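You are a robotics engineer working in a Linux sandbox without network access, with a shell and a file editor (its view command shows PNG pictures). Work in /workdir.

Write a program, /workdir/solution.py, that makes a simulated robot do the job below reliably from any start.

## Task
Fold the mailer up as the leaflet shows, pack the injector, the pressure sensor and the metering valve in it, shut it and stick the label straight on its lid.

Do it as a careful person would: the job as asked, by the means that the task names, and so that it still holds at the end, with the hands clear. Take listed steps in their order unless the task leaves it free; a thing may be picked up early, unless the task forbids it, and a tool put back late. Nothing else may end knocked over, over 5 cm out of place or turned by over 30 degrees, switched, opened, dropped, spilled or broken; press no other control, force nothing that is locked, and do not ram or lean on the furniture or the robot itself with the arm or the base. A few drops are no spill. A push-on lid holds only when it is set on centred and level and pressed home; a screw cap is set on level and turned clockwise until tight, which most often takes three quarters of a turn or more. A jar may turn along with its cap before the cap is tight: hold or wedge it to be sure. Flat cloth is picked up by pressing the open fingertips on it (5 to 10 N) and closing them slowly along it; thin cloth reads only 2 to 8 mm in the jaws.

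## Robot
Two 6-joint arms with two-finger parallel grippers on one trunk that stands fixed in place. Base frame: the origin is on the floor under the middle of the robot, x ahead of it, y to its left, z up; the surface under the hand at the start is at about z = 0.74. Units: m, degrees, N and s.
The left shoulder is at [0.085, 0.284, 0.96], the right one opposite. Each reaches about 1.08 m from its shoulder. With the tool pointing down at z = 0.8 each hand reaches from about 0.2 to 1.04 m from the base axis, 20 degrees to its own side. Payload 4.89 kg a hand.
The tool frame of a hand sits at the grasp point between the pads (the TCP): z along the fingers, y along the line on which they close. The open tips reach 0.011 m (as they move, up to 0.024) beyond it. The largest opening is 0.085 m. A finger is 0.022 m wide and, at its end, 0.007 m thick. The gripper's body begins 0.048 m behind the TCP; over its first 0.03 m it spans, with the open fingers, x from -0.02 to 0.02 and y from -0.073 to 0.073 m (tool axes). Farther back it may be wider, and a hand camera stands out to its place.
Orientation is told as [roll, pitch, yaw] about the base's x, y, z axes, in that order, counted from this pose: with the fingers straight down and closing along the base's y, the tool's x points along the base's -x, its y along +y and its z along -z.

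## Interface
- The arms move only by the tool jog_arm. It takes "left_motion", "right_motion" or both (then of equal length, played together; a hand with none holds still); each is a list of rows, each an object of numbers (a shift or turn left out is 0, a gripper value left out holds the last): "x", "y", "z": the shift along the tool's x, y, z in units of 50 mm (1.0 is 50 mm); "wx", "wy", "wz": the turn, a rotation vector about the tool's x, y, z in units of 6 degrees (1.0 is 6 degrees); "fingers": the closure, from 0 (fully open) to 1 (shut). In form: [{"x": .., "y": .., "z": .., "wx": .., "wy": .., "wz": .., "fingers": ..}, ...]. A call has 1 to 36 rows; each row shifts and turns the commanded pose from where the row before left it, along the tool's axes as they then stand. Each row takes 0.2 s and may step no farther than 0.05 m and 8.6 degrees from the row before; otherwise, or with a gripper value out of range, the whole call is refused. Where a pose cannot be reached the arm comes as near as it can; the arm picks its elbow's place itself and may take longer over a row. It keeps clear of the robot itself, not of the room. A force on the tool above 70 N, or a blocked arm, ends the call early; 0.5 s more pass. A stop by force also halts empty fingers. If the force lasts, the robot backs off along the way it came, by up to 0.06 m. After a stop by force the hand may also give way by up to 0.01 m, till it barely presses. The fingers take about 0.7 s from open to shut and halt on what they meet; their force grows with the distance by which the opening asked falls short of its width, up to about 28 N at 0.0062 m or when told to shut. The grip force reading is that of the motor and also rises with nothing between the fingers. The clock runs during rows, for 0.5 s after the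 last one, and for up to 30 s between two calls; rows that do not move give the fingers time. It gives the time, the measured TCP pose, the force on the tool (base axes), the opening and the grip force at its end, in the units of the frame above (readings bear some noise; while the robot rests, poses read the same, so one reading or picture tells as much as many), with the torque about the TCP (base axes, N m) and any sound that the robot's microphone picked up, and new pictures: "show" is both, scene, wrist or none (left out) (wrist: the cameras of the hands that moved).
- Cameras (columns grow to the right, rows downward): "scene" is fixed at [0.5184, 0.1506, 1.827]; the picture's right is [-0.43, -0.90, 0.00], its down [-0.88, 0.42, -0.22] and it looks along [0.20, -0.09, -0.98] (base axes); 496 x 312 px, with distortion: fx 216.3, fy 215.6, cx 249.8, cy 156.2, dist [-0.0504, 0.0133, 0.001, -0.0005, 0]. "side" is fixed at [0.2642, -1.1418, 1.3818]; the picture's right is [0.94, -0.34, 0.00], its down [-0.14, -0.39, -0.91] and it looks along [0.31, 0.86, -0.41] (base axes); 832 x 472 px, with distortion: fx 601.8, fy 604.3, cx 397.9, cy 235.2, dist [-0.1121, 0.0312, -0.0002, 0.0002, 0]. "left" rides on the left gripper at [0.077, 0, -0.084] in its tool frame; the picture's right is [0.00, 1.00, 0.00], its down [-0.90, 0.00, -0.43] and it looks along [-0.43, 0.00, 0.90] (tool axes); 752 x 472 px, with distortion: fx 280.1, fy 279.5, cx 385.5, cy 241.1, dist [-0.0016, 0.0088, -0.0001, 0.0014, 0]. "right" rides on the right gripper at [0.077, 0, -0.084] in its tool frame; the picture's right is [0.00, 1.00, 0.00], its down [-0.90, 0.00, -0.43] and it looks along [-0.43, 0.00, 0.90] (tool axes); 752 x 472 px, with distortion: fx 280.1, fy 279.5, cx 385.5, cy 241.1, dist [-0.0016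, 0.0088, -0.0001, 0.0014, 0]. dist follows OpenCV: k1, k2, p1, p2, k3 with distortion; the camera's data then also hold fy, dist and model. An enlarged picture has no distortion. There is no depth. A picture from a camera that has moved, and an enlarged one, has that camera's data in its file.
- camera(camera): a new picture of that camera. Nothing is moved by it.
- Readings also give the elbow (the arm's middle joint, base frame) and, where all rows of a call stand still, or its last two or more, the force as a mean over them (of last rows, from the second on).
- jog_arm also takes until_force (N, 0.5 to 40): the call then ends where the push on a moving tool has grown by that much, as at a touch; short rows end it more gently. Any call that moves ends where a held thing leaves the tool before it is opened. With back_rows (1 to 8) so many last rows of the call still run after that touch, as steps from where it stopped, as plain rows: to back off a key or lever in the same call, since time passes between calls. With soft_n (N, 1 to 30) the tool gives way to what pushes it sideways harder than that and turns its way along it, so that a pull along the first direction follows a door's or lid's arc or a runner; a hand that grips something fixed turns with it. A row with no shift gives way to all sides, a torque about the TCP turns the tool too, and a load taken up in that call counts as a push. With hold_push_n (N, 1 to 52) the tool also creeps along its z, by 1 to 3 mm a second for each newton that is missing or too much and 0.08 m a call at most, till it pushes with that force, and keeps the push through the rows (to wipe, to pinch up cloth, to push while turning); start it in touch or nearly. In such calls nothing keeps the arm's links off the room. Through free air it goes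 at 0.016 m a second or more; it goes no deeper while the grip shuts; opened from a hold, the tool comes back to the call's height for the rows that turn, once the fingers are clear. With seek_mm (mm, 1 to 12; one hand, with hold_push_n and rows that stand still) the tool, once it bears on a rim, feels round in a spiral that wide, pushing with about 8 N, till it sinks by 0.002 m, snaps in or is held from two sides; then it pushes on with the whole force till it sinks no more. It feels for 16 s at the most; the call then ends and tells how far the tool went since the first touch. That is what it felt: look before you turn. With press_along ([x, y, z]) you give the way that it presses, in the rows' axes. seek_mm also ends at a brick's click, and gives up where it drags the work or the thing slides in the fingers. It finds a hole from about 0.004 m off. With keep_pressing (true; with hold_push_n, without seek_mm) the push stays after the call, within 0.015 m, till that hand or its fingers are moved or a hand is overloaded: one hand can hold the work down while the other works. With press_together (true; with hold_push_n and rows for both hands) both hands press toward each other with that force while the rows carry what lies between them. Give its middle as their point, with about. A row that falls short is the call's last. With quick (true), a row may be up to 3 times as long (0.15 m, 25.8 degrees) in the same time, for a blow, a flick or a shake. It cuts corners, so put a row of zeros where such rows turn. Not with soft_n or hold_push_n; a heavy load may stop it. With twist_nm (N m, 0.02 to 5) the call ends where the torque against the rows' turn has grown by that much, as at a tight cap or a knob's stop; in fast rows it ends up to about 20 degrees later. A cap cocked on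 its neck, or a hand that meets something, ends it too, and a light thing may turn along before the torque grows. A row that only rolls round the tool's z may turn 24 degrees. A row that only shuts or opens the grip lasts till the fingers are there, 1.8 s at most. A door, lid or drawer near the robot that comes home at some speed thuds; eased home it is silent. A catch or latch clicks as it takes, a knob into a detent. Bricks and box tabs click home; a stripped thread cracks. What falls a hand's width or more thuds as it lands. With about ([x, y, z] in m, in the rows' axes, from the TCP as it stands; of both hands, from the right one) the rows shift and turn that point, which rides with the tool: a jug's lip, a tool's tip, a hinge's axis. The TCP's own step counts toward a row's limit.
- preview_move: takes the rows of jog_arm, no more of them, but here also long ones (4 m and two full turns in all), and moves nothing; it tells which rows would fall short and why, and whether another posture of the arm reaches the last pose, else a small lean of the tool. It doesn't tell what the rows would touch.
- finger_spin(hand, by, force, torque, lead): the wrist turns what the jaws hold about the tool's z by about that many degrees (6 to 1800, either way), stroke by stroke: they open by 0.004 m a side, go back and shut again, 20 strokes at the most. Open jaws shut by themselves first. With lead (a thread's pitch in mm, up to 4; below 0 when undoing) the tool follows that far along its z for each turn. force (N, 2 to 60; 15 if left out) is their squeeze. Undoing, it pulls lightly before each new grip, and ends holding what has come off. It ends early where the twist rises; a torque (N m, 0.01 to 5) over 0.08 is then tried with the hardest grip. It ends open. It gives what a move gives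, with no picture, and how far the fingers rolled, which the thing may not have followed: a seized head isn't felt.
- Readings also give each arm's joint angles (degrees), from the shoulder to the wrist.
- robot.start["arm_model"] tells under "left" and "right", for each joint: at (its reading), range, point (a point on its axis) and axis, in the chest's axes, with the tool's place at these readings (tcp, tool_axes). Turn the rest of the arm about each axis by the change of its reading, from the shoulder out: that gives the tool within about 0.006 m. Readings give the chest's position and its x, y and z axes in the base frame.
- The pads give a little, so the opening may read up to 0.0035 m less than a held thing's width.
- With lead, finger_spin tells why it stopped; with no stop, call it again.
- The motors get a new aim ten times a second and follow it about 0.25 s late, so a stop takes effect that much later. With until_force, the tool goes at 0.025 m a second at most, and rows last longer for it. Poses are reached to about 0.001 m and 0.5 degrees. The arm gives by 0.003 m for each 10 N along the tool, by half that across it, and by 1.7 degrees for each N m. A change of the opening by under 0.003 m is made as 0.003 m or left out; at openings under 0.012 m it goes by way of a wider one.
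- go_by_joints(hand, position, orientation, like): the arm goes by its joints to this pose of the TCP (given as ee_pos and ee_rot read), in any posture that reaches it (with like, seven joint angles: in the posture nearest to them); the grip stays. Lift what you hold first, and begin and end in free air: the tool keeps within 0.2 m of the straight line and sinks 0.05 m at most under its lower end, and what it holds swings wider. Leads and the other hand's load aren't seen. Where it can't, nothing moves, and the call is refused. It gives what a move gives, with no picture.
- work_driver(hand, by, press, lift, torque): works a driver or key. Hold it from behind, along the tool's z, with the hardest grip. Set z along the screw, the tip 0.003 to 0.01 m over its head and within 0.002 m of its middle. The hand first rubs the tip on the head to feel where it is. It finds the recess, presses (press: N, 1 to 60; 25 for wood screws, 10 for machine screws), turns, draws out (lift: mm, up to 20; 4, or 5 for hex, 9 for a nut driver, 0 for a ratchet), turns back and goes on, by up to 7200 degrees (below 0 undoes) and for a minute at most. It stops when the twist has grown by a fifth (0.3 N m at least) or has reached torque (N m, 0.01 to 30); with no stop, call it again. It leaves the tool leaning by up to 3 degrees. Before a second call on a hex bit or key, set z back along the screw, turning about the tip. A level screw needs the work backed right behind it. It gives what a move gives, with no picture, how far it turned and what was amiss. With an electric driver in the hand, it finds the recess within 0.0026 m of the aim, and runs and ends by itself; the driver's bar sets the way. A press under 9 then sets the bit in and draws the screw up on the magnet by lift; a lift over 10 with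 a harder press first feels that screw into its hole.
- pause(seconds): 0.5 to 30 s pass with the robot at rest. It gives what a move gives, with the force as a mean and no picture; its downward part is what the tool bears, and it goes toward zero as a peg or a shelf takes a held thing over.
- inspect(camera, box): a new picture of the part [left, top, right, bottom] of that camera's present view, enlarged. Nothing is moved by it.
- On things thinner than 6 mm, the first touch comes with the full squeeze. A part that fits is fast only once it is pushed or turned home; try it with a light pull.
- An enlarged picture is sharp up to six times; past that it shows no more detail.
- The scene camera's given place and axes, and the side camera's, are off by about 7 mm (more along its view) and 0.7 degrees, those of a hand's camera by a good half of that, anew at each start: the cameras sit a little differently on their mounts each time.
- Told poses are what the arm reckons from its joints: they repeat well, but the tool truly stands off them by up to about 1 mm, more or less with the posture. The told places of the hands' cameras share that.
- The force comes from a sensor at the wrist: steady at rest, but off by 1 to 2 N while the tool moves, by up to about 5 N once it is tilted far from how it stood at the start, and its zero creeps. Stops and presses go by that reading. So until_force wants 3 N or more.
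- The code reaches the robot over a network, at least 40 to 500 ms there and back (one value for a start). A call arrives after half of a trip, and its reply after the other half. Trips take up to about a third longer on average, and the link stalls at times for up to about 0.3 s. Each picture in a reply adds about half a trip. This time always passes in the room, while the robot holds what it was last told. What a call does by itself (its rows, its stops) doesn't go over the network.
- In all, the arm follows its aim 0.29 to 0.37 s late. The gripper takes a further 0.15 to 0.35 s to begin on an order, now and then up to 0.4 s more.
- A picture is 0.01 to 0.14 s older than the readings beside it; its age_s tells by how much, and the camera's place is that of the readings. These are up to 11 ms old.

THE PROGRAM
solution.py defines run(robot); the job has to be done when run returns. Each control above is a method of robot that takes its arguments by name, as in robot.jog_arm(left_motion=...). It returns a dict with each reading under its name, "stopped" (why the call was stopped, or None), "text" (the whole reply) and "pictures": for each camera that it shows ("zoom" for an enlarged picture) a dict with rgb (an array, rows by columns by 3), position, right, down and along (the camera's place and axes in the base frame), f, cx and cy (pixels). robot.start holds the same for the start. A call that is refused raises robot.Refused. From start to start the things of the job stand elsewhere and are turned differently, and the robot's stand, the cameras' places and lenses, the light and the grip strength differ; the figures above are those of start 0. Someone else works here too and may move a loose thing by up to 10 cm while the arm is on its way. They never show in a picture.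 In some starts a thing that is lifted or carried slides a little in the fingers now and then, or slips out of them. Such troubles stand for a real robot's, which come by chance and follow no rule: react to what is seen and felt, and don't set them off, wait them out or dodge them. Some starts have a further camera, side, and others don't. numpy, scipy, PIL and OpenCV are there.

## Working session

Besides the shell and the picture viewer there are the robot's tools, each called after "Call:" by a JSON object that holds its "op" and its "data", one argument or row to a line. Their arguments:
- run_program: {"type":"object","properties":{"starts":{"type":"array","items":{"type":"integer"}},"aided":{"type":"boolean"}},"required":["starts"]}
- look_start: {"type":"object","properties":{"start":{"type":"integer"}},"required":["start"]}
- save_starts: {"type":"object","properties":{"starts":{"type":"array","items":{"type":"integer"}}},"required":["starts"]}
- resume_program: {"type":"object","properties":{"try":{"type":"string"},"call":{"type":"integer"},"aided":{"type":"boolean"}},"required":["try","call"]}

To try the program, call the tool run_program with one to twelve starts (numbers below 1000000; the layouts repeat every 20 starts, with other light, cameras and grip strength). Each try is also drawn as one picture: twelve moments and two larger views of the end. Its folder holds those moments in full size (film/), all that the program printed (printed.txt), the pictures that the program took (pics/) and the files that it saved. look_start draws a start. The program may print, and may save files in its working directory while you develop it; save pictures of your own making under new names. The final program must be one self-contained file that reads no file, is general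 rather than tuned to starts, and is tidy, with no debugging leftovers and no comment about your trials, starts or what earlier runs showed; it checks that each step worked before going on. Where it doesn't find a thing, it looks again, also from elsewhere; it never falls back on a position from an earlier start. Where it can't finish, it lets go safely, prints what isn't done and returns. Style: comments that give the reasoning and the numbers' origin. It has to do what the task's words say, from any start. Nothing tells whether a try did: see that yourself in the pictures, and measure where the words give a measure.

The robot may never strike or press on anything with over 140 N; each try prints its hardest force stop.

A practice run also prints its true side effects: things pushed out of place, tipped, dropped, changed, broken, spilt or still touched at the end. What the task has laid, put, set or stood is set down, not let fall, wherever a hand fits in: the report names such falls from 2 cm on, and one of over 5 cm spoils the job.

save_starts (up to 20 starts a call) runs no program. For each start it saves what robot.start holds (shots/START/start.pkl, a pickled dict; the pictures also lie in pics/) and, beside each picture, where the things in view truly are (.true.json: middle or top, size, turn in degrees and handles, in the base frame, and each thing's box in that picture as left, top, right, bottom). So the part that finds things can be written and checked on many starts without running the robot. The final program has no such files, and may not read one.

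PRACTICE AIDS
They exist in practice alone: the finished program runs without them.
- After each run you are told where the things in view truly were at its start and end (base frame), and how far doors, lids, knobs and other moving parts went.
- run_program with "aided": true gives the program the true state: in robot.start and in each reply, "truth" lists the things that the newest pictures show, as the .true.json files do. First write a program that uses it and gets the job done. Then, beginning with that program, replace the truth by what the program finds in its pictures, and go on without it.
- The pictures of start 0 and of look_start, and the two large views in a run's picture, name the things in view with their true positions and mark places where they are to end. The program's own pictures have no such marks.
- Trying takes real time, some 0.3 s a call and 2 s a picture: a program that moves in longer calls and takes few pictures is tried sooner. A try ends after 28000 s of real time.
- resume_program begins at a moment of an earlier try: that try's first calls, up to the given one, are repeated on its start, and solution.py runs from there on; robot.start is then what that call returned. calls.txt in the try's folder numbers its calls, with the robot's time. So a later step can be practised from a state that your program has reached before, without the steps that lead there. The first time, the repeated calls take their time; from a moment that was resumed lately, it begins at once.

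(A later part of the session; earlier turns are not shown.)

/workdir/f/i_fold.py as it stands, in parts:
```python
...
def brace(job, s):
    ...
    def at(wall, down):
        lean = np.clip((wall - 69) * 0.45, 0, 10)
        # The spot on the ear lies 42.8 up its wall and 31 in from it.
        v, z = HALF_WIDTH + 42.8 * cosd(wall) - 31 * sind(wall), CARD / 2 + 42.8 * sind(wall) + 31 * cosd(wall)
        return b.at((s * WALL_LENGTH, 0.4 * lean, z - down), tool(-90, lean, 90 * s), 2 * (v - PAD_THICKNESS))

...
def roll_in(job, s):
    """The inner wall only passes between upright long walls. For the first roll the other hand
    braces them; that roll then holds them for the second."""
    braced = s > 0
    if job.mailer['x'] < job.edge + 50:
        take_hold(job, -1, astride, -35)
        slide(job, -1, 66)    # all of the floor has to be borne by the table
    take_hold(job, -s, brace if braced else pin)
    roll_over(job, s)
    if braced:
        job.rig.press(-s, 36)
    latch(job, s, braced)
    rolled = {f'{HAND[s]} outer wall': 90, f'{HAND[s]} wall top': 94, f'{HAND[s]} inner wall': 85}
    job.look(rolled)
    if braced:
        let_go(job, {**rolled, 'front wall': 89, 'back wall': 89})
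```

```bash
cd /workdir && sed -i 's/0.4 \* lean, z - down)/0.37 * lean, z - down)/; s/job.rig.press(-s, 36)/job.rig.press(-s, 34)/' f/i_fold.py; cat f/j_lid.py; grep -h LOOK runs/054_start10/log.txt | cut -c1-150
```

```text
# ---------------------------------------------------------------- the lid

HINGE = V(0, HALF_WIDTH, CARD / 2 + WALL_HEIGHT)


def along(angle):
    """The direction of a panel that leans forward from upright by that angle."""
    return V(0, -sind(angle), cosd(angle))


def brim(lid):
    return HINGE + LID_WIDTH * along(lid)


def fold_wing(job, s):
    """Turns the wing in loosely held, as far as the wrist can; then pinches it flat against the lid,
    from where it springs back to a right angle."""
    take_hold(job, -s, pin)
    b, rig, root = job.box, job.rig, HINGE + V(s * LID_LENGTH, 0, 52)

    def held(fold, gap=6, out=0):
        return b.at(root + (20 + out) * V(s * cosd(fold), -sind(fold), 0), sided(s, -fold, 55, 90 - fold), gap)

    def over(u, front, back):
        """One finger that far in front of the lid, and the other that far (negative: behind it)."""
        return b.at(root + V(s * u, -(front + back) / 2, -3), sided(s, 0, 55, 90), front - back)

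    rig.go(s, b.at((s * 185, 30, 190), sided(s, 0, 40, 90), 40), held(0, 40, 45), held(0, 40), held(0), (), ())
    rig.go(s, *map(held, range(8, 121, 8)))
    rig.go(s, held(105), held(90), held(75, 12), held(62, 24), held(62, 24, 42))
    rig.go(s, over(55, 26, -16), over(20, 26, -16), over(2, 25, -16), over(-5, 23, -4), over(-32, 21, -3))
    rig.go(s, over(-30, 5, -2), (), (), ())
    rig.go(s, over(-30, 24, -8), over(-5, 26, -12), over(20, 26, -12), over(70, 26, -12))
    job.look({f'{HAND[s]} lid wing': 93})


def fold_tuck_flap(job):
    """Turns the flap in while tipping the lid back, which keeps the wrist above the table and leaves
    the box open for packing."""
    take_hold(job, -1, pin)
    b, rig = job.box, job.rig

    def held(lid, fold, gap=7, out=0):
        return b.at(brim(lid) + V(25, 0, 0) + (20 + out) * along(lid + fold), rot('x', lid + fold) @ tool(0, 20, 90), gap)

    lid, fold = job.angle('lid'), job.angle('tuck flap')
    if abs(lid) < 8 and fold < 15:
        lid = fold = 0
    rig.go(1, b.at((110, -20, 215), tool(0, 20, 90), 40), held(lid, fold, 40, 50), held(lid, fold, 40), held(lid, fold), (), ())
    rig.go(1, *[held(*step) for step in np.linspace((lid, fold), (-70, 138), 13)[1:]])
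    rig.go(1, held(-73, 120), held(-74, 100))
    rig.go(1, held(-62, 90), held(-48, 80), held(-36, 72, 24), held(-34, 68, 24, 50))
    job.look({'tuck flap': 70, 'lid': -30})


def shut_lid(job):
    """The back finger brings the lid forward. Then the front finger bends the tuck flap in under it,
    so that its edge passes inside the front wall, and the lid is pushed down."""
    take_hold(job, -1, steady)
    b, rig = job.box, job.rig

    def on_lid(lid, below=20):
        return brim(lid) - below * along(max(lid, 0)) + CARD / 2 * along(lid - 90)

    def behind(p, lean, gap):
        """The inner edge of the back fingertip at p."""
        return b.at(p + V(-5, 0, 1.5) + along(lean + 90) * gap / 2, rot('x', lean) @ tool(0, 8, 90), gap)

    def spanning(lid, fold):
        span = on_lid(lid) - brim(lid) - 27 * along(lid + fold) - CARD / 2 * along(lid + fold - 90)
        return behind(on_lid(lid), math.degrees(math.atan2(span[2], span[1])), np.linalg.norm(span))

    rig.go(1, b.at((40, 70, 225), tool(0, 8, 90), 80),
           *[behind(on_lid(*step), 0, 80) for step in ((-45, -60), (-45, 0), (-30, 12), (-15, 12), (0, 12), (15, 16), (30,), (42,), (50,))])
    rig.go(1, behind(on_lid(50), -8, 80), behind(on_lid(50), -8, 43), (), spanning(50, 70), spanning(50, 85))
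    rig.go(1, spanning(50, 100), spanning(52, 112), spanning(56, 120), ())
    rig.go(1, spanning(62, 119), spanning(67, 116), spanning(70, 113))
    rig.go(1, behind(on_lid(72), 14, 46), *[behind(on_lid(lid), 6, 55) for lid in (80, 87, 94)])
    rig.go(1, behind(on_lid(90) + 70 * UP, 8, 55))
    job.look({'lid': 92, 'tuck flap': 88})


# ---------------------------------------------------------------- packing

# name: (u and v of the grip, forward lean of the hand, which keeps its knuckles off the lid).
# Valve and sensor lie along the back wall and the injector in front of them, its port forward.
SEATS = {'metering valve': (43, 21, 17), 'pressure sensor': (-48, 22, 17), 'injector': (4, -6, -2)}


def in_box(job, name):
    return bool(np.all(abs(job.box.local(job.parts[name][0].origin)[:2]) < (88, 44)))


def pack_part(job, name):
    """Carries a part low over the table, and lifts it over the wall only when it gets there."""
    job.look()
    yaw = pick_up(job, name, 40)
    if yaw is None:
        return
    b, (part, port), (u, v, lean), width = job.box, job.parts[name], SEATS[name], GRIPS[name][1]
    last = wrap(yaw + b.yaw + (180 if port > 0 else 0) - part.yaw)
    axes = rot('x', lean) @ upright(last - b.yaw)
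    put = lambda z: b.at(V(port * u, v, CARD + 11) + (z - 6) * along(lean), axes, width)[:2]
    beside = lambda z: b.at((-215, -10, z), upright(last - b.yaw), width)[0]
    path = spinning(job.rig.aim[-1][0], beside(40), yaw, last) + [(beside(75),), put(70), put(14)]
    if set_down(job, name, path, put(-3), put(75)):
        job.rig.go(-1, b.at((-130, -20, 140), axes, width)[:2])
        picture, = job.pictures_from({-1: viewpoint(b.world((0, -35, 330)), b.world((0, 0, 0)), b.yaw + 90)})
        seen = parts_in(picture, [name])
        job.parts.update(seen)
        if not seen:
            find_parts(job, [name])


# ---------------------------------------------------------------- the label
# Half of it sticks out of the feeder. It peels off with 2 to 3 N if it is lifted by the very corner;
# held nearer its middle it clings hard enough to lift the feeder.

LABEL_GRIP, LABEL_TOOL = V(43, -14.5, 2.1), tool(-90, 65, 90)
LID_TOP = 54.5


def label_grip(frame, shift=(0, 0, 0), gap=0):
    return frame.at(LABEL_GRIP + shift, LABEL_TOOL, gap)


def see_label(job):
    """From close by, for the corner has to be met within a few mm."""
    for _ in range(3):
        was = job.label
        picture, = job.pictures_from({1: viewpoint(was.world((0, -110, 215)), was.origin, was.yaw + 90)})
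        matches = FEEDER.find(picture, was)
        if matches[0][0] < 0.42:
            find_feeder(job)
            continue
        score, job.label = LABEL.find(picture, matches[0][1])[0]
        DEV.part('label', score, (job.label, 1))  #dev
        if np.linalg.norm(job.label.origin - was.origin) < 15:
            return
    raise GiveUp('the label was not found')


def take_label(job):
    see_label(job)
    f, rig = job.label, job.rig
    rig.go(1, f.at((43, -90, 110), tool(-90, 30, 90), 30), label_grip(f, (0, -45, 25), 30), label_grip(f, gap=30))
    rig.go(1, label_grip(f), (), (), ())
    rig.go(1, label_grip(f, (0, 0, 10)), step=2)
    rig.go(1, label_grip(f, (0, 0, 40)), label_grip(f, (0, -30, 70)), step=10)


def stick_label(job):
    """It only sticks where it is pressed, and it clings to the finger under it: the left hand presses
    it down before the right one draws out, and then dabs it all over."""
    let_go(job)
    take_label(job)
    b, rig = job.box, job.rig
    spot = Frame(*b.world((20, 0, 0))[:2], b.yaw, LID_TOP)    # as on the leaflet
    dab = lambda u, v, z: spot.at((u, v, z), sided(-1, 0, 12, 90), on=UP)
    rig.go(1, label_grip(spot, (0, -10, 80)), label_grip(spot, (0, 0, 35)), step=20)
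    picture, = job.pictures_from({-1: viewpoint(spot.world((-130, 10, 240)), spot.origin, b.yaw + 60)})
    rig.go(1, label_grip(spot, (0, 4, 19)), label_grip(spot, (0, 1, 7)), step=4)
    picture = job.picture(-1)
    rig.go(-1, spot.at((-90, 0, 110), sided(-1, 0, 25)), dab(-50, 14, 70), dab(-9, 14, 30), dab(-9, 14, 4))
    rig.go(-1, dab(-9, 14, -8), (), step=3)
    rig.go(1, (None, None, 8), (), ())
    rig.go(1, label_grip(spot, (0, -11, 7))[:2], label_grip(spot, (0, -25, 12))[:2], step=1.5)
    rig.go(1, label_grip(spot, (0, -50, 60))[:2], b.at((150, -90, 170), tool(-90, 30, 60), 8), job.lookout(1))
    rig.go(-1, dab(-9, 14, 10))
    for v in (20, 0, -20):
        rig.go(-1, *[point for u in (-34, -11, 11, 34) for point in (dab(u, v, 10), dab(u, v, -4), (), dab(u, v, 10))], step=20)
    rig.go(-1, dab(34, -20, 70))
    picture, = job.pictures_from({-1: viewpoint(spot.world((0, -30, 260)), spot.origin, b.yaw + 90)})
    score, label = LABEL.find(picture, spot, LID_TOP)[0]
    DEV.part('label', score, (label, 1))  #dev
    job.look()
LOOK [2, 3, 5, 6, 8, 9] (669.8 60.3 268.5) err x+1.8 y+1.3 yaw-0.5
LOOK [43, 44] (669.8 60.4 268.4) err x+1.8 y+1.4 yaw+0.4
LOOK [50, 51] (576.5 5.8 -90.1) err x+1.5 y+0.8 yaw-0.1
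LOOK [57, 58] (567.3 0.6 -90.0) err x+1.3 y+1.6 yaw+0.0
LOOK [72, 73] (566.1 0.2 -90.1) err x+1.1 y+1.2 yaw-0.1
LOOK [78] (565.6 0.8 -90.0) err x+0.6 y+1.8 yaw+0.0
LOOK [82] (571.8 -0.0 -89.2) err x+2.8 y+1.0 yaw-0.2 OVERRIDE
LOOK [88] (571.0 0.1 -89.1) err x+2.0 y+1.1 yaw-0.1
LOOK [92, 93] (569.5 -0.1 -89.0) err rfe+21.9 x+1.5 y+0.9 yaw-0.0
LOOK [98] (570.1 -0.5 -88.8) err x+2.1 y+0.5 yaw+0.2
LOOK [104] (572.7 -1.3 -89.5) err x+2.7 y+0.7 yaw+0.5 OVERRIDE
LOOK [108] (572.6 -1.6 -89.4) err x+2.6 y+0.4 yaw+0.6 OVERRIDE
LOOK [112, 113] (571.6 -0.3 -89.8) err x+1.6 y+0.7 yaw+0.2
LOOK [118] (571.9 0.1 -90.0) err x+1.9 y+2.1 yaw+0.0
LOOK [122] (572.0 0.6 -90.2) err x+2.0 y+2.6 yaw-0.2 OVERRIDE
LOOK [128, 129] (613.2 -2.5 -89.5) err x+1.2 y+1.5 yaw+0.5
LOOK [135] (612.0 -1.9 -89.5) err x+0.0 y+2.1 yaw+0.5
LOOK [154] (612.7 -11.5 -89.1) err lfe+7.2 low+29.6 lbe+8.7 x-0.3 y+1.5 yaw-0.1
LOOK [158, 159] (613.2 -11.2 -89.4) err riw-21.2 rwt-20.7 rfe+4.4 x+0.2 y+0.8 yaw-0.4
LOOK [164] (613.6 -12.2 -89.2) err x+1.6 y-0.2 yaw-0.2
LOOK [177] (613.6 -11.8 -89.2) err x+1.6 y+0.2 yaw-0.2
LOOK [185] (614.3 -11.9 -89.2) err x+1.3 y+0.1 yaw-0.2
LOOK [189, 190] (611.2 -11.9 -89.7) err lfe-5.0 llw+22.5 x+0.2 y+1.1 yaw+0.3
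LOOK [195] (609.7 -10.8 -89.6) err lbe-6.2 x-0.3 y+2.2 yaw+0.4
LOOK [203] (610.3 -10.9 -89.5) err fw+4.5 x+0.3 y+2.1 yaw+0.5
LOOK [209] (610.4 -11.1 -89.7) err x+0.4 y+1.9 yaw+0.3
LOOK [213, 214] (608.5 -11.8 -89.5) err rlw+24.3 x+0.5 y+1.2 yaw-0.5
LOOK [216, 217] (608.4 -11.6 -89.5) err x+0.4 y+1.4 yaw-0.5
LOOK [233, 234] (608.1 -11.6 -89.6) err x+0.1 y+1.4 yaw-0.6
LOOK [250, 251] (608.1 -11.5 -89.6) err x+0.1 y+1.5 yaw-0.6
LOOK [270] (608.3 -10.8 -89.6) err x+0.3 y+2.2 yaw-0.6
LOOK [278] (607.8 -10.7 -89.5) err x-0.2 y+2.3 yaw+0.5
LOOK [282, 283] (608.6 -11.6 -89.7) err x+0.6 y+1.4 yaw+0.3
LOOK [308, 309] (608.6 -11.5 -89.7) err x+0.6 y+1.5 yaw+0.3
```

View /workdir/runs/054_start10/film.png

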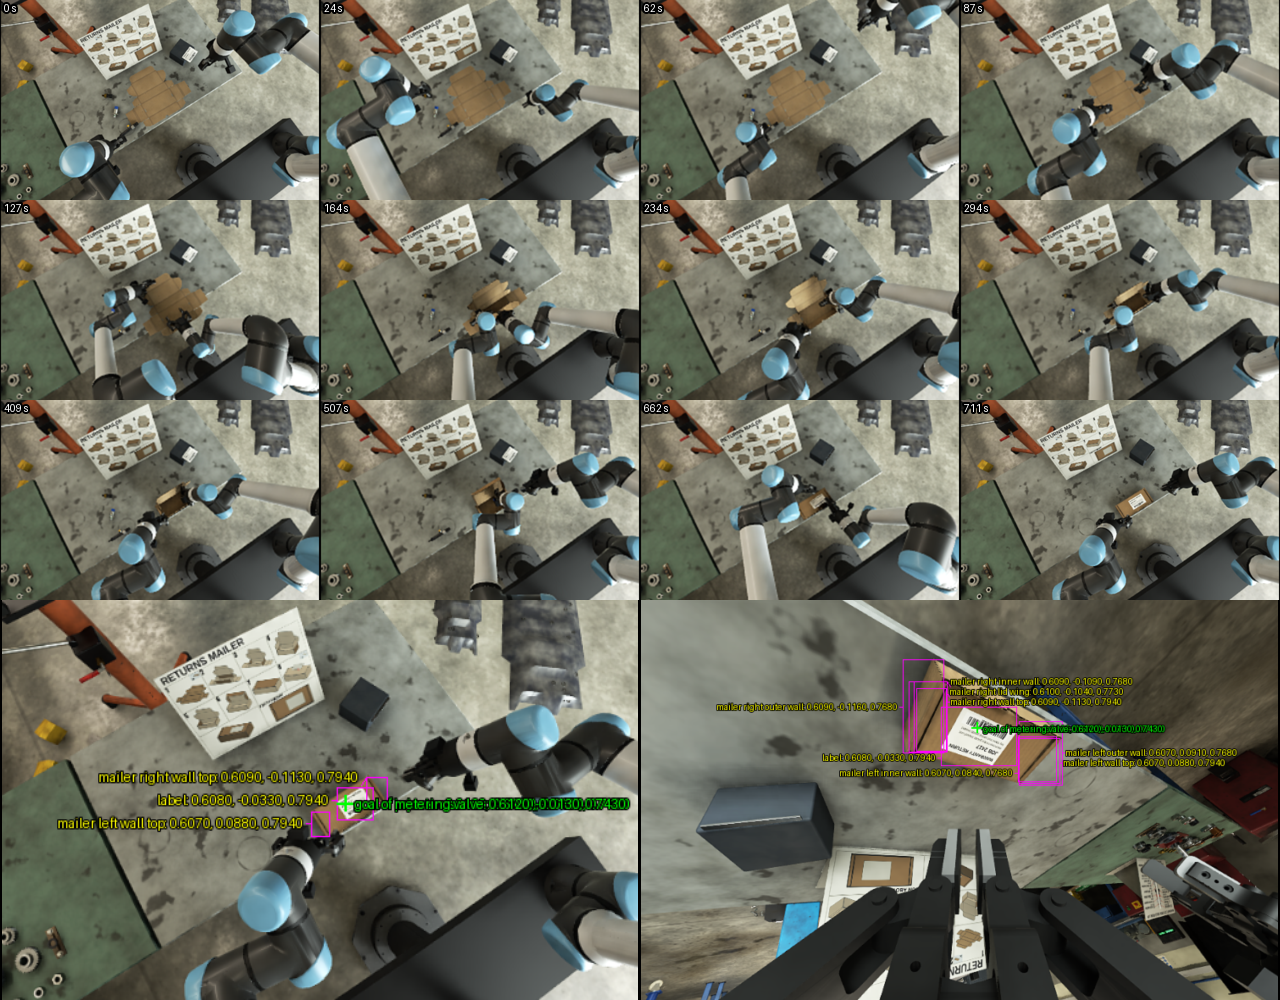

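```bash
cd /workdir && python3 build.py over=1
```

```text
1592 lines
```

Call:
{"op": "run_program", "data": {
  "starts": [0,1,2,3,4,5,6,7],
  "aided": true
}}

```text
start 0: the program ran to its end; ended at 629 s after 318 calls; force stops 0; side effects: none; picture: runs/059_start0/film.png
truly, at the start (base frame, m): mailer middle [0.696, -0.059, 0.741], turned -68.0 degrees; injector middle [0.6, 0.353, 0.75], turned -89.0 degrees; mailer inside top [0.699, -0.057, 0.743], turned -68.0 degrees; pressure sensor middle [0.658, 0.332, 0.752], turned -83.0 degrees; metering valve middle [0.841, 0.285, 0.751], turned 125.0 degrees; label middle [0.64, -0.403, 0.816], turned -81.0 degrees; mailer front wall middle [0.626, -0.087, 0.741], turned to 0.0 degrees (shut 90.0, open 0.0); mailer right front ear middle [0.673, -0.199, 0.741], turned to -0.0 degrees (shut 90.0, open 0.0); mailer left front ear middle [0.581, 0.025, 0.741], turned to -0.0 degrees (shut 90.0, open 0.0); mailer right outer wall middle [0.745, -0.179, 0.741], turned to -0.0 degrees (shut 90.0, open 0.0); mailer left inner wall middle [0.624, 0.116, 0.741], turned to 0.0 degrees (shut 90.0, open 0.0); mailer right wall top middle [0.756, -0.207, 0.741], turned to 0.0 degrees (shut 90.0, open 0.0); label feeder middle [0.692, -0.395, 0.777], turned -81.0 degrees; mailer right inner wall middle [0.767, -0.234, 0.741], turned to 0.0 degrees (shut 90.0, open 0.0); mailer left lid wing middle [0.792, 0.101, 0.741], turned to 0.0 degrees (shut 90.0, open 0.0); mailer left wall top middle [0.635, 0.089, 0.741], turned to -0.0 degrees (shut 90.0, open 0.0)
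truly, at the end (base frame, m): mailer middle [0.559, -0.003, 0.741], turned -89.0 degrees; injector middle [0.544, 0.007, 0.753], turned 91.0 degrees; mailer inside top [0.563, -0.003, 0.743], turned -89.0 degrees; pressure sensor middle [0.579, 0.043, 0.755], turned 93.0 degrees; metering valve middle [0.582, -0.048, 0.754], turned 87.0 degrees; label middle [0.56, -0.024, 0.794], turned -89.0 degrees; mailer right wall top middle [0.561, -0.103, 0.794], turned to 93.9 degrees (shut 90.0, open 0.0); mailer left wall top middle [0.557, 0.098, 0.794], turned to 93.3 degrees (shut 90.0, open 0.0); mailer right lid wing middle [0.562, -0.093, 0.773], turned to 95.9 degrees (shut 90.0, open 0.0); mailer left lid wing middle [0.558, 0.088, 0.773], turned to 93.3 degrees (shut 90.0, open 0.0); mailer right front ear middle [0.533, -0.103, 0.767], turned to 89.4 degrees (shut 90.0, open 0.0); mailer left front ear middle [0.529, 0.097, 0.767], turned to 89.4 degrees (shut 90.0, open 0.0); mailer right outer wall middle [0.561, -0.106, 0.768], turned to 89.5 degrees (shut 90.0, open 0.0); mailer left outer wall middle [0.557, 0.101, 0.768], turned to 89.5 degrees (shut 90.0, open 0.0); mailer right inner wall middle [0.561, -0.099, 0.768], turned to 85.3 degrees (shut 90.0, open 0.0); mailer left inner wall middle [0.557, 0.094, 0.768], turned to 85.9 degrees (shut 90.0, open 0.0)
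truly, parts that move: mailer front wall turns from 90 (shut) to 0 (open) degrees: 0 at the start, -2.6 to 140.4 on the way, 89.2 at the end; mailer right front ear turns from 90 (shut) to 0 (open) degrees: -0 at the start, -9.8 to 172 on the way, 89.4 at the end; mailer left front ear turns from 90 (shut) to 0 (open) degrees: -0 at the start, -9.9 to 172 on the way, 89.4 at the end; mailer right outer wall turns from 90 (shut) to 0 (open) degrees: -0 at the start, -0 to 102.8 on the way, 89.5 at the end; mailer left inner wall turns from 90 (shut) to 0 (open) degrees: 0 at the start, 0 to 109.2 on the way, 85.9 at the end; mailer right wall top turns from 90 (shut) to 0 (open) degrees: 0 at the start, -0.1 to 97.6 on the way, 93.9 at the end; mailer right inner wall turns from 90 (shut) to 0 (open) degrees: 0 at the start, 0 to 104.7 on the way, 85.3 at the end; mailer left lid wing turns from 90 (shut) to 0 (open) degrees: 0 at the start, -1.4 to 166.2 on the way, 93.3 at the end
Done.

start 1: the program ran to its end; ended at 701 s after 360 calls; force stops 0; side effects: none; picture: runs/059_start1/film.png
truly, at the start (base frame, m): mailer middle [0.742, -0.08, 0.741], turned 108.0 degrees; injector middle [0.574, 0.266, 0.75], turned -98.0 degrees; mailer inside top [0.738, -0.081, 0.743], turned 108.0 degrees; pressure sensor middle [0.671, 0.196, 0.752], turned -80.0 degrees; metering valve middle [0.78, 0.262, 0.751], turned -55.0 degrees; label middle [0.67, -0.344, 0.816], turned -114.0 degrees; label feeder middle [0.718, -0.365, 0.777], turned -114.0 degrees; mailer left lid wing middle [0.633, -0.232, 0.741], turned to 0.0 degrees (shut 90.0, open 0.0); mailer left back ear middle [0.709, -0.218, 0.741], turned to 0.0 degrees (shut 90.0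, open 0.0); mailer lid middle [0.6, -0.126, 0.741], turned to -0.0 degrees (shut 90.0, open 0.0); mailer tuck flap middle [0.533, -0.147, 0.741], turned to -0.0 degrees (shut 90.0, open 0.0); mailer right inner wall middle [0.684, 0.1, 0.741], turned to 0.0 degrees (shut 90.0, open 0.0); mailer back wall middle [0.67, -0.103, 0.741], turned to -0.0 degrees (shut 90.0, open 0.0); mailer left outer wall middle [0.782, -0.204, 0.741], turned to -0.0 degrees (shut 90.0, open 0.0); mailer left wall top middle [0.791, -0.232, 0.741], turned to -0.0 degrees (shut 90.0, open 0.0); mailer left inner wall middle [0.8, -0.26, 0.741], turned to 0.0 degrees (shut 90.0, open 0.0)
truly, at the end (base frame, m): mailer middle [0.557, 0.015, 0.741], turned -91.0 degrees; injector middle [0.543, 0.02, 0.753], turned 90.0 degrees; mailer inside top [0.561, 0.015, 0.743], turned -91.0 degrees; pressure sensor middle [0.577, 0.065, 0.755], turned 89.0 degrees; metering valve middle [0.578, -0.033, 0.754], turned 85.0 degrees; label middle [0.557, -0.006, 0.794], turned -91.0 degrees; mailer left wall top middle [0.558, 0.115, 0.794], turned to 93.1 degrees (shut 90.0, open 0.0); mailer right wall top middle [0.556, -0.085, 0.794], turned to 94.0 degrees (shut 90.0, open 0.0); mailer left lid wing middle [0.559, 0.107, 0.773], turned to 91.1 degrees (shut 90.0, open 0.0); mailer right lid wing middle [0.557, -0.077, 0.773], turned to 91.6 degrees (shut 90.0, open 0.0); mailer left front ear middle [0.53, 0.115, 0.767], turned to 89.4 degrees (shut 90.0, open 0.0); mailer right front ear middle [0.528, -0.085, 0.767], turned to 89.4 degrees (shut 90.0, open 0.0); mailer left outer wall middle [0.558, 0.118, 0.768], turned to 89.5 degrees (shut 90.0, open 0.0); mailer right outer wall middle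 [0.556, -0.089, 0.768], turned to 89.5 degrees (shut 90.0, open 0.0); mailer left inner wall middle [0.558, 0.111, 0.768], turned to 86.1 degrees (shut 90.0, open 0.0); mailer right inner wall middle [0.556, -0.082, 0.768], turned to 85.2 degrees (shut 90.0, open 0.0)
truly, parts that move: mailer left lid wing turns from 90 (shut) to 0 (open) degrees: 0 at the start, -1.5 to 172 on the way, 91.1 at the end; mailer left back ear turns from 90 (shut) to 0 (open) degrees: 0 at the start, -4.6 to 172 on the way, 89.4 at the end; mailer lid turns from 90 (shut) to 0 (open) degrees: -0 at the start, -64.3 to 91.5 on the way, 91.5 at the end; mailer tuck flap turns from 90 (shut) to 0 (open) degrees: -0 at the start, -0 to 124.7 on the way, 88 at the end; mailer right inner wall turns from 90 (shut) to 0 (open) degrees: 0 at the start, 0 to 108.4 on the way, 85.2 at the end; mailer back wall turns from 90 (shut) to 0 (open) degrees: -0 at the start, -0.2 to 137.3 on the way, 91.3 at the end; mailer left outer wall turns from 90 (shut) to 0 (open) degrees: -0 at the start, -0 to 102.4 on the way, 89.5 at the end; mailer left wall top turns from 90 (shut) to 0 (open) degrees: -0 at the start, -0.1 to 95.6 on the way, 93.1 at the end
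Done.

start 2: the program ran to its end; ended at 565 s after 314 calls; force stops 0; side effects: none; picture: runs/059_start2/film.png
truly, at the start (base frame, m): mailer middle [0.631, -0.063, 0.741], turned -127.0 degrees; injector middle [0.581, 0.357, 0.75], turned -78.0 degrees; mailer inside top [0.634, -0.066, 0.743], turned -127.0 degrees; pressure sensor middle [0.812, 0.304, 0.752], turned -105.0 degrees; metering valve middle [0.538, 0.199, 0.751], turned 110.0 degrees; label middle [0.734, -0.348, 0.816], turned -104.0 degrees; mailer right outer wall middle [0.552, -0.167, 0.741], turned to -0.0 degrees (shut 90.0, open 0.0); mailer right front ear middle [0.498, -0.115, 0.741], turned to -0.0 degrees (shut 90.0, open 0.0); mailer right wall top middle [0.534, -0.191, 0.741], turned to 0.0 degrees (shut 90.0, open 0.0); mailer right inner wall middle [0.516, -0.214, 0.741], turned to 0.0 degrees (shut 90.0, open 0.0); mailer right back ear middle [0.616, -0.205, 0.741], turned to 0.0 degrees (shut 90.0, open 0.0); mailer front wall middle [0.571, -0.018, 0.741], turned to 0.0 degrees (shut 90.0, open 0.0); mailer back wall middle [0.691, -0.109, 0.741], turned to -0.0 degrees (shut 90.0, open 0.0); mailer right lid wing middle [0.683, -0.243, 0.741], turned to 0.0 degrees (shut 90.0, open 0.0); mailer lid middle [0.75, -0.154, 0.741], turned to -0.0 degrees (shut 90.0, open 0.0); mailer left front ear middle [0.645, 0.078, 0.741], turned to -0.0 degrees (shut 90.0, open 0.0)
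truly, at the end (base frame, m): mailer middle [0.557, -0.055, 0.741], turned -90.0 degrees; injector middle [0.543, -0.042, 0.753], turned 90.0 degrees; mailer inside top [0.561, -0.055, 0.743], turned -90.0 degrees; pressure sensor middle [0.576, 0.0, 0.755], turned 90.0 degrees; metering valve middle [0.579, -0.101, 0.754], turned 89.0 degrees; label middle [0.558, -0.074, 0.794], turned -91.0 degrees; mailer left wall top middle [0.558, 0.045, 0.794], turned to 92.4 degrees (shut 90.0, open 0.0); mailer right wall top middle [0.557, -0.155, 0.794], turned to 93.4 degrees (shut 90.0, open 0.0); mailer left lid wing middle [0.559, 0.037, 0.773], turned to 89.4 degrees (shut 90.0, open 0.0); mailer right lid wing middle [0.558, -0.148, 0.773], turned to 88.8 degrees (shut 90.0, open 0.0); mailer left front ear middle [0.53, 0.045, 0.767], turned to 89.4 degrees (shut 90.0, open 0.0); mailer right front ear middle [0.528, -0.155, 0.767], turned to 89.4 degrees (shut 90.0, open 0.0); mailer left outer wall middle [0.558, 0.048, 0.768], turned to 89.5 degrees (shut 90.0, open 0.0); mailer right outer wall middle [0.557, -0.159, 0.768], turned to 89.5 degrees (shut 90.0, open 0.0); mailer left inner wall middle [0.558, 0.041, 0.768], turned to 86.8 degrees (shut 90.0, open 0.0); mailer right inner wall middle [0.557, -0.152, 0.768], turned to 85.8 degrees (shut 90.0, open 0.0)
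truly, parts that move: mailer right outer wall turns from 90 (shut) to 0 (open) degrees: -0 at the start, -0 to 102.1 on the way, 89.5 at the end; mailer right front ear turns from 90 (shut) to 0 (open) degrees: -0 at the start, -8.7 to 172 on the way, 89.4 at the end; mailer right wall top turns from 90 (shut) to 0 (open) degrees: 0 at the start, -0.2 to 94.2 on the way, 93.4 at the end; mailer right inner wall turns from 90 (shut) to 0 (open) degrees: 0 at the start, 0 to 109.8 on the way, 85.8 at the end; mailer right back ear turns from 90 (shut) to 0 (open) degrees: 0 at the start, -1 to 171.7 on the way, 89.4 at the end; mailer front wall turns from 90 (shut) to 0 (open) degrees: 0 at the start, -0.3 to 139.7 on the way, 89.2 at the end; mailer back wall turns from 90 (shut) to 0 (open) degrees: -0 at the start, -0.2 to 137 on the way, 91.3 at the end; mailer right lid wing turns from 90 (shut) to 0 (open) degrees: 0 at the start, 0 to 172 on the way, 88.8 at the end
Done.

start 3: the program ran to its end; ended at 441 s after 255 calls; force stops 1, the hardest at 70 N; side effects: none; picture: runs/059_start3/film.png
truly, at the start (base frame, m): mailer middle [0.639, -0.01, 0.741], turned -90.0 degrees; injector middle [0.6, 0.29, 0.75], turned -108.0 degrees; mailer inside top [0.643, -0.01, 0.743], turned -90.0 degrees; pressure sensor middle [0.748, 0.36, 0.752], turned -87.0 degrees; metering valve middle [0.754, 0.174, 0.751], turned 171.0 degrees; label middle [0.682, -0.4, 0.816], turned -100.0 degrees; mailer right wall top middle [0.639, -0.17, 0.741], turned to 0.0 degrees (shut 90.0, open 0.0); mailer right front ear middle [0.565, -0.132, 0.741], turned to -0.0 degrees (shut 90.0, open 0.0); mailer right inner wall middle [0.64, -0.199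, 0.741], turned to 0.0 degrees (shut 90.0, open 0.0); mailer right outer wall middle [0.639, -0.14, 0.741], turned to -0.0 degrees (shut 90.0, open 0.0); mailer right back ear middle [0.713, -0.131, 0.741], turned to 0.0 degrees (shut 90.0, open 0.0); mailer front wall middle [0.563, -0.011, 0.741], turned to 0.0 degrees (shut 90.0, open 0.0); mailer left inner wall middle [0.638, 0.178, 0.741], turned to 0.0 degrees (shut 90.0, open 0.0); mailer left wall top middle [0.638, 0.149, 0.741], turned to -0.0 degrees (shut 90.0, open 0.0); mailer right lid wing middle [0.789, -0.121, 0.741], turned to 0.0 degrees (shut 90.0, open 0.0); mailer back wall middle [0.714, -0.01, 0.741], turned to -0.0 degrees (shut 90.0, open 0.0)
truly, at the end (base frame, m): mailer middle [0.563, -0.053, 0.741], turned -91.0 degrees; injector middle [0.598, 0.339, 0.75], turned -108.0 degrees; mailer inside top [0.567, -0.053, 0.743], turned -91.0 degrees; pressure sensor middle [0.748, 0.36, 0.752], turned -87.0 degrees; metering valve middle [0.816, 0.175, 0.751], turned 171.0 degrees; label middle [0.682, -0.4, 0.816], turned -100.0 degrees; mailer tuck flap middle [0.618, -0.054, 0.912], turned to 1.0 degrees (shut 90.0, open 0.0); mailer right lid wing middle [0.612, -0.165, 0.842], turned to -0.0 degrees (shut 90.0, open 0.0); mailer lid middle [0.615, -0.054, 0.842], turned to -1.1 degrees (shut 90.0, open 0.0); mailer right wall top middle [0.561, -0.153, 0.794], turned to 93.7 degrees (shut 90.0, open 0.0); mailer right inner wall middle [0.561, -0.149, 0.768], turned to 85.5 degrees (shut 90.0, open 0.0); mailer right outer wall middle [0.561, -0.156, 0.768], turned to 89.5 degrees (shut 90.0, open 0.0); mailer right back ear middle [0.589, -0.153, 0.767], turned to 89.4 degrees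 (shut 90.0, open 0.0); mailer right front ear middle [0.532, -0.152, 0.767], turned to 89.4 degrees (shut 90.0, open 0.0); mailer back wall middle [0.613, -0.054, 0.768], turned to 88.8 degrees (shut 90.0, open 0.0); mailer front wall middle [0.513, -0.051, 0.768], turned to 87.7 degrees (shut 90.0, open 0.0)
truly, parts that move: mailer right wall top turns from 90 (shut) to 0 (open) degrees: 0 at the start, -0.1 to 97.9 on the way, 93.7 at the end; mailer right front ear turns from 90 (shut) to 0 (open) degrees: -0 at the start, -8.9 to 172 on the way, 89.4 at the end; mailer right inner wall turns from 90 (shut) to 0 (open) degrees: 0 at the start, 0 to 109.6 on the way, 85.5 at the end; mailer right outer wall turns from 90 (shut) to 0 (open) degrees: -0 at the start, -0 to 102.4 on the way, 89.5 at the end; mailer right back ear turns from 90 (shut) to 0 (open) degrees: 0 at the start, -1.4 to 171.9 on the way, 89.4 at the end; mailer front wall turns from 90 (shut) to 0 (open) degrees: 0 at the start, -1.5 to 139.8 on the way, 87.7 at the end; mailer left inner wall turns from 90 (shut) to 0 (open) degrees: 0 at the start, 0 to 12.2 on the way, 1.3 at the end; mailer left wall top turns from 90 (shut) to 0 (open) degrees: -0 at the start, -0.2 to 14.5 on the way, -0.2 at the end
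Not done (roll_in): roll in the left end wall; fold in the left wing; fold in the right wing; fold in the tuck flap; pack the metering valve; pack the pressure sensor; pack the injector; shut the lid; stick on the label

start 4: the program ran to its end; ended at 237 s after 131 calls; force stops 0; side effects: none; picture: runs/059_start4/film.png
truly, at the start (base frame, m): mailer middle [0.727, -0.049, 0.741], turned 39.0 degrees; injector middle [0.609, 0.351, 0.75], turned -82.0 degrees; mailer inside top [0.724, -0.046, 0.743], turned 39.0 degrees; pressure sensor middle [0.71, 0.345, 0.752], turned -57.0 degrees; metering valve middle [0.763, 0.199, 0.751], turned -158.0 degrees; label middle [0.736, -0.366, 0.816], turned -80.0 degrees; mailer left inner wall middle [0.58, -0.168, 0.741], turned to 0.0 degrees (shut 90.0, open 0.0); mailer left wall top middle [0.602, -0.149, 0.741], turned to -0.0 degrees (shut 90.0, open 0.0); mailer left outer wall middle [0.626, -0.131, 0.741], turned to -0.0 degrees (shut 90.0, open 0.0); mailer left back ear middle [0.586, -0.067, 0.741], turned to 0.0 degrees (shut 90.0, open 0.0); mailer left lid wing middle [0.547, -0.002, 0.741], turned to 0.0 degrees (shut 90.0, open 0.0); mailer left front ear middle [0.679, -0.183, 0.741], turned to -0.0 degrees (shut 90.0, open 0.0); mailer back wall middle [0.68, 0.01, 0.741], turned to -0.0 degrees (shut 90.0, open 0.0); mailer lid middle [0.633, 0.067, 0.741], turned to -0.0 degrees (shut 90.0, open 0.0); mailer tuck flap middle [0.589, 0.122, 0.741], turned to -0.0 degrees (shut 90.0, open 0.0); mailer front wall middle [0.774, -0.108, 0.741], turned to 0.0 degrees (shut 90.0, open 0.0)
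truly, at the end (base frame, m): mailer middle [0.515, -0.052, 0.741], turned -89.0 degrees; injector middle [0.609, 0.351, 0.75], turned -82.0 degrees; mailer inside top [0.519, -0.052, 0.743], turned -89.0 degrees; pressure sensor middle [0.71, 0.345, 0.752], turned -57.0 degrees; metering valve middle [0.799, 0.266, 0.751], turned -165.0 degrees; label middle [0.736, -0.366, 0.816], turned -80.0 degrees; mailer tuck flap middle [0.613, -0.051, 0.905], turned to 0.0 degrees (shut 90.0, open 0.0); mailer left lid wing middle [0.59, 0.06, 0.838], turned to 0.5 degrees (shut 90.0, open 0.0); mailer right lid wing middle [0.595, -0.162, 0.838], turned to 0.1 degrees (shut 90.0, open 0.0); mailer lid middle [0.592, -0.051, 0.838], turned to -0.5 degrees (shut 90.0, open 0.0); mailer left back ear middle [0.569, 0.07, 0.765], turned to -0.9 degrees (shut 90.0, open 0.0); mailer right back ear middle [0.574, -0.172, 0.765], turned to -0.9 degrees (shut 90.0, open 0.0); mailer left outer wall middle [0.513, 0.078, 0.742], turned to 0.0 degrees (shut 90.0, open 0.0); mailer left front ear middle [0.439, 0.067, 0.741], turned to 0.0 degrees (shut 90.0, open 0.0); mailer left wall top middle [0.512, 0.107, 0.742], turned to -0.1 degrees (shut 90.0, open 0.0); mailer right outer wall middle [0.517, -0.182, 0.742], turned to 0.0 degrees (shut 90.0, open 0.0)
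truly, parts that move: mailer left inner wall turns from 90 (shut) to 0 (open) degrees: 0 at the start, 0 to 0.2 on the way, 0.1 at the end; mailer left wall top turns from 90 (shut) to 0 (open) degrees: -0 at the start, -0.1 to 0.2 on the way, -0.1 at the end; mailer left outer wall turns from 90 (shut) to 0 (open) degrees: -0 at the start, -0 to -0 on the way, 0 at the end; mailer left back ear turns from 90 (shut) to 0 (open) degrees: 0 at the start, -5.2 to 0.1 on the way, -0.9 at the end; mailer left lid wing turns from 90 (shut) to 0 (open) degrees: 0 at the start, 0 to 0.5 on the way, 0.5 at the end; mailer left front ear turns from 90 (shut) to 0 (open) degrees: -0 at the start, -0 to -0 on the way, 0 at the end; mailer back wall turns from 90 (shut) to 0 (open) degrees: -0 at the start, -0.2 to 137.6 on the way, 73.7 at the end; mailer lid turns from 90 (shut) to 0 (open) degrees: -0 at the start, -6.3 to 5.4 on the way, -0.5 at the end
Not done (raise_back_wall): raise the back wall; raise the front wall; fold in the right ears; fold in the left ears; raise the left end wall; raise the right end wall; roll in the right end wall; roll in the left end wall; fold in the left wing; fold in the right wing; fold in the tuck flap; pack the metering valve; pack the pressure sensor; pack the injector; shut the lid; stick on the label

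start 5: the program ran to its end; ended at 739 s after 347 calls; force stops 0; side effects: none; picture: runs/059_start5/film.png
truly, at the start (base frame, m): mailer middle [0.689, -0.063, 0.741], turned 173.0 degrees; injector middle [0.571, 0.244, 0.75], turned -115.0 degrees; mailer inside top [0.689, -0.067, 0.743], turned 173.0 degrees; pressure sensor middle [0.728, 0.224, 0.752], turned -123.0 degrees; metering valve middle [0.842, 0.051, 0.751], turned 0.0 degrees; label middle [0.838, -0.481, 0.816], turned -83.0 degrees; mailer lid middle [0.67, -0.211, 0.741], turned to -0.0 degrees (shut 90.0, open 0.0); mailer tuck flap middle [0.661, -0.281, 0.741], turned to -0.0 degrees (shut 90.0, open 0.0); mailer back wall middle [0.68, -0.138, 0.741], turned to -0.0 degrees (shut 90.0, open 0.0); mailer left lid wing middle [0.78, -0.226, 0.741], turned to 0.0 degrees (shut 90.0, open 0.0); mailer right lid wing middle [0.56, -0.197, 0.741], turned to 0.0 degrees (shut 90.0, open 0.0); mailer left back ear middle [0.8, -0.152, 0.741], turned to 0.0 degrees (shut 90.0, open 0.0); mailer right back ear middle [0.56, -0.121, 0.741], turned to 0.0 degrees (shut 90.0, open 0.0); mailer left outer wall middle [0.818, -0.079, 0.741], turned to -0.0 degrees (shut 90.0, open 0.0); mailer right outer wall middle [0.56, -0.046, 0.741], turned to -0.0 degrees (shut 90.0, open 0.0); mailer left wall top middle [0.848, -0.083, 0.741], turned to -0.0 degrees (shut 90.0, open 0.0)
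truly, at the end (base frame, m): mailer middle [0.558, -0.056, 0.741], turned -90.0 degrees; injector middle [0.542, -0.049, 0.753], turned 89.0 degrees; mailer inside top [0.562, -0.056, 0.743], turned -90.0 degrees; pressure sensor middle [0.581, -0.003, 0.755], turned 88.0 degrees; metering valve middle [0.578, -0.105, 0.754], turned 89.0 degrees; label middle [0.557, -0.076, 0.794], turned -91.0 degrees; mailer left wall top middle [0.559, 0.045, 0.794], turned to 92.9 degrees (shut 90.0, open 0.0); mailer right wall top middle [0.557, -0.156, 0.794], turned to 93.0 degrees (shut 90.0, open 0.0); mailer left lid wing middle [0.559, 0.036, 0.773], turned to 91.0 degrees (shut 90.0, open 0.0); mailer right lid wing middle [0.558, -0.147, 0.773], turned to 93.2 degrees (shut 90.0, open 0.0); mailer left front ear middle [0.53, 0.045, 0.767], turned to 89.4 degrees (shut 90.0, open 0.0); mailer right front ear middle [0.529, -0.156, 0.767], turned to 89.4 degrees (shut 90.0, open 0.0); mailer left outer wall middle [0.559, 0.048, 0.768], turned to 89.5 degrees (shut 90.0, open 0.0); mailer right outer wall middle [0.557, -0.159, 0.768], turned to 89.5 degrees (shut 90.0, open 0.0); mailer left inner wall middle [0.559, 0.041, 0.768], turned to 86.3 degrees (shut 90.0, open 0.0); mailer right inner wall middle [0.557, -0.152, 0.768], turned to 86.2 degrees (shut 90.0, open 0.0)
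truly, parts that move: mailer lid turns from 90 (shut) to 0 (open) degrees: -0 at the start, -69.1 to 91.5 on the way, 91.5 at the end; mailer tuck flap turns from 90 (shut) to 0 (open) degrees: -0 at the start, -0 to 134.6 on the way, 88 at the end; mailer back wall turns from 90 (shut) to 0 (open) degrees: -0 at the start, -0.2 to 137.1 on the way, 91.3 at the end; mailer left lid wing turns from 90 (shut) to 0 (open) degrees: 0 at the start, -1.2 to 172 on the way, 91 at the end; mailer right lid wing turns from 90 (shut) to 0 (open) degrees: 0 at the start, 0 to 172 on the way, 93.2 at the end; mailer left back ear turns from 90 (shut) to 0 (open) degrees: 0 at the start, -4.3 to 172 on the way, 89.4 at the end; mailer right back ear turns from 90 (shut) to 0 (open) degrees: 0 at the start, -1 to 172 on the way, 89.4 at the end; mailer left outer wall turns from 90 (shut) to 0 (open) degrees: -0 at the start, -0.1 to 102.3 on the way, 89.5 at the end
Done.

start 6: the program ran to its end; ended at 361 s after 204 calls; force stops 1, the hardest at 70 N; side effects: none; picture: runs/059_start6/film.png
truly, at the start (base frame, m): mailer middle [0.671, -0.01, 0.741], turned -87.0 degrees; injector middle [0.708, 0.342, 0.75], turned -89.0 degrees; mailer inside top [0.675, -0.01, 0.743], turned -87.0 degrees; pressure sensor middle [0.796, 0.236, 0.752], turned -102.0 degrees; metering valve middle [0.927, 0.211, 0.751], turned -131.0 degrees; label middle [0.841, -0.362, 0.816], turned -58.0 degrees; mailer right front ear middle [0.602, -0.134, 0.741], turned to -0.0 degrees (shut 90.0, open 0.0); mailer right inner wall middle [0.679, -0.199, 0.741], turned to 0.0 degrees (shut 90.0, open 0.0); mailer right wall top middle [0.678, -0.17, 0.741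], turned to 0.0 degrees (shut 90.0, open 0.0); mailer right outer wall middle [0.677, -0.14, 0.741], turned to -0.0 degrees (shut 90.0, open 0.0); mailer left inner wall middle [0.663, 0.179, 0.741], turned to 0.0 degrees (shut 90.0, open 0.0); mailer left front ear middle [0.592, 0.108, 0.741], turned to -0.0 degrees (shut 90.0, open 0.0); mailer left wall top middle [0.664, 0.15, 0.741], turned to 0.0 degrees (shut 90.0, open 0.0); mailer left outer wall middle [0.665, 0.12, 0.741], turned to -0.0 degrees (shut 90.0, open 0.0); mailer front wall middle [0.596, -0.013, 0.741], turned to -0.0 degrees (shut 90.0, open 0.0); mailer right back ear middle [0.75, -0.127, 0.741], turned to 0.0 degrees (shut 90.0, open 0.0)
truly, at the end (base frame, m): mailer middle [0.74, -0.083, 0.811], turned -55.0 degrees; injector middle [0.708, 0.342, 0.75], turned -89.0 degrees; mailer inside top [0.74, -0.084, 0.807], turned -55.0 degrees; pressure sensor middle [0.793, 0.277, 0.752], turned -101.0 degrees; metering valve middle [0.927, 0.211, 0.751], turned -131.0 degrees; label middle [0.841, -0.362, 0.816], turned -58.0 degrees; mailer left front ear middle [0.711, 0.02, 0.82], turned to 87.6 degrees (shut 90.0, open 0.0); mailer left outer wall middle [0.678, 0.026, 0.802], turned to 35.2 degrees (shut 90.0, open 0.0); mailer front wall middle [0.78, -0.055, 0.837], turned to 90.8 degrees (shut 90.0, open 0.0); mailer left wall top middle [0.676, 0.054, 0.793], turned to -1.5 degrees (shut 90.0, open 0.0); mailer left back ear middle [0.686, 0.002, 0.775], turned to 87.2 degrees (shut 90.0, open 0.0); mailer left inner wall middle [0.672, 0.082, 0.784], turned to -1.5 degrees (shut 90.0, open 0.0); mailer left lid wing middle [0.729, 0.045, 0.742], turned to 1.4 degrees (shut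 90.0, open 0.0); mailer back wall middle [0.736, -0.086, 0.756], turned to 90.9 degrees (shut 90.0, open 0.0); mailer lid middle [0.793, -0.046, 0.742], turned to 33.5 degrees (shut 90.0, open 0.0); mailer right front ear middle [0.828, -0.144, 0.82], turned to 89.4 degrees (shut 90.0, open 0.0)
truly, parts that move: mailer right front ear turns from 90 (shut) to 0 (open) degrees: -0 at the start, -8.5 to 172 on the way, 89.4 at the end; mailer right inner wall turns from 90 (shut) to 0 (open) degrees: 0 at the start, 0 to 109.6 on the way, 85 at the end; mailer right wall top turns from 90 (shut) to 0 (open) degrees: 0 at the start, -0.1 to 94.5 on the way, 94.4 at the end; mailer right outer wall turns from 90 (shut) to 0 (open) degrees: -0 at the start, -0 to 102.6 on the way, 89.5 at the end; mailer left inner wall turns from 90 (shut) to 0 (open) degrees: 0 at the start, -3.2 to 12.5 on the way, -1.5 at the end; mailer left front ear turns from 90 (shut) to 0 (open) degrees: -0 at the start, -8.6 to 172 on the way, 87.6 at the end; mailer left wall top turns from 90 (shut) to 0 (open) degrees: 0 at the start, -3.9 to 14.4 on the way, -1.5 at the end; mailer left outer wall turns from 90 (shut) to 0 (open) degrees: -0 at the start, -0 to 102.5 on the way, 35.2 at the end
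Not done (the mailer could not be held): roll in the right end wall; roll in the left end wall; fold in the left wing; fold in the right wing; fold in the tuck flap; pack the metering valve; pack the pressure sensor; pack the injector; shut the lid; stick on the label

start 7: the program ran to its end; ended at 622 s after 335 calls; force stops 0; side effects: none; picture: runs/059_start7/film.png
truly, at the start (base frame, m): mailer middle [0.647, 0.069, 0.741], turned -89.0 degrees; injector middle [0.57, 0.45, 0.75], turned -101.0 degrees; mailer inside top [0.651, 0.069, 0.743], turned -89.0 degrees; pressure sensor middle [0.668, 0.471, 0.752], turned -114.0 degrees; metering valve middle [0.704, 0.317, 0.751], turned -140.0 degrees; label middle [0.827, -0.267, 0.816], turned -93.0 degrees; mailer right front ear middle [0.576, -0.054, 0.741], turned to -0.0 degrees (shut 90.0, open 0.0); mailer right inner wall middle [0.651, -0.12, 0.741], turned to 0.0 degrees (shut 90.0, open 0.0); mailer right wall top middle [0.65, -0.091, 0.741], turned to 0.0 degrees (shut 90.0, open 0.0); mailer right outer wall middle [0.65, -0.061, 0.741], turned to -0.0 degrees (shut 90.0, open 0.0); mailer left inner wall middle [0.644, 0.258, 0.741], turned to 0.0 degrees (shut 90.0, open 0.0); mailer front wall middle [0.572, 0.067, 0.741], turned to 0.0 degrees (shut 90.0, open 0.0); mailer right back ear middle [0.724, -0.051, 0.741], turned to 0.0 degrees (shut 90.0, open 0.0); mailer left wall top middle [0.644, 0.229, 0.741], turned to -0.0 degrees (shut 90.0, open 0.0); mailer left outer wall middle [0.645, 0.199, 0.741], turned to -0.0 degrees (shut 90.0, open 0.0); mailer left back ear middle [0.719, 0.191, 0.741], turned to 0.0 degrees (shut 90.0, open 0.0)
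truly, at the end (base frame, m): mailer middle [0.557, -0.041, 0.741], turned -88.0 degrees; injector middle [0.54, -0.031, 0.753], turned 92.0 degrees; mailer inside top [0.561, -0.041, 0.743], turned -88.0 degrees; pressure sensor middle [0.575, 0.016, 0.755], turned 88.0 degrees; metering valve middle [0.579, -0.083, 0.754], turned 89.0 degrees; label middle [0.558, -0.062, 0.794], turned -89.0 degrees; mailer left wall top middle [0.554, 0.059, 0.794], turned to 93.1 degrees (shut 90.0, open 0.0); mailer right wall top middle [0.56, -0.141, 0.794], turned to 93.6 degrees (shut 90.0, open 0.0); mailer left lid wing middle [0.555, 0.052, 0.773], turned to 88.9 degrees (shut 90.0, open 0.0); mailer right lid wing middle [0.56, -0.132, 0.773], turned to 90.9 degrees (shut 90.0, open 0.0); mailer left front ear middle [0.526, 0.058, 0.767], turned to 89.4 degrees (shut 90.0, open 0.0); mailer left outer wall middle [0.554, 0.063, 0.768], turned to 89.5 degrees (shut 90.0, open 0.0); mailer right front ear middle [0.532, -0.142, 0.767], turned to 89.4 degrees (shut 90.0, open 0.0); mailer left inner wall middle [0.554, 0.056, 0.768], turned to 86.1 degrees (shut 90.0, open 0.0); mailer right outer wall middle [0.56, -0.144, 0.768], turned to 89.5 degrees (shut 90.0, open 0.0); mailer right inner wall middle [0.56, -0.137, 0.768], turned to 85.6 degrees (shut 90.0, open 0.0)
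truly, parts that move: mailer right front ear turns from 90 (shut) to 0 (open) degrees: -0 at the start, -8.4 to 172 on the way, 89.4 at the end; mailer right inner wall turns from 90 (shut) to 0 (open) degrees: 0 at the start, 0 to 109.5 on the way, 85.6 at the end; mailer right wall top turns from 90 (shut) to 0 (open) degrees: 0 at the start, -0.1 to 94.7 on the way, 93.6 at the end; mailer right outer wall turns from 90 (shut) to 0 (open) degrees: -0 at the start, -0 to 102.7 on the way, 89.5 at the end; mailer left inner wall turns from 90 (shut) to 0 (open) degrees: 0 at the start, 0 to 109.3 on the way, 86.1 at the end; mailer front wall turns from 90 (shut) to 0 (open) degrees: 0 at the start, -0.2 to 139.3 on the way, 89.2 at the end; mailer right back ear turns from 90 (shut) to 0 (open) degrees: 0 at the start, -0.9 to 172 on the way, 89.4 at the end; mailer left wall top turns from 90 (shut) to 0 (open) degrees: -0 at the start, -0.1 to 93.9 on the way, 93.1 at the end
Done.
```

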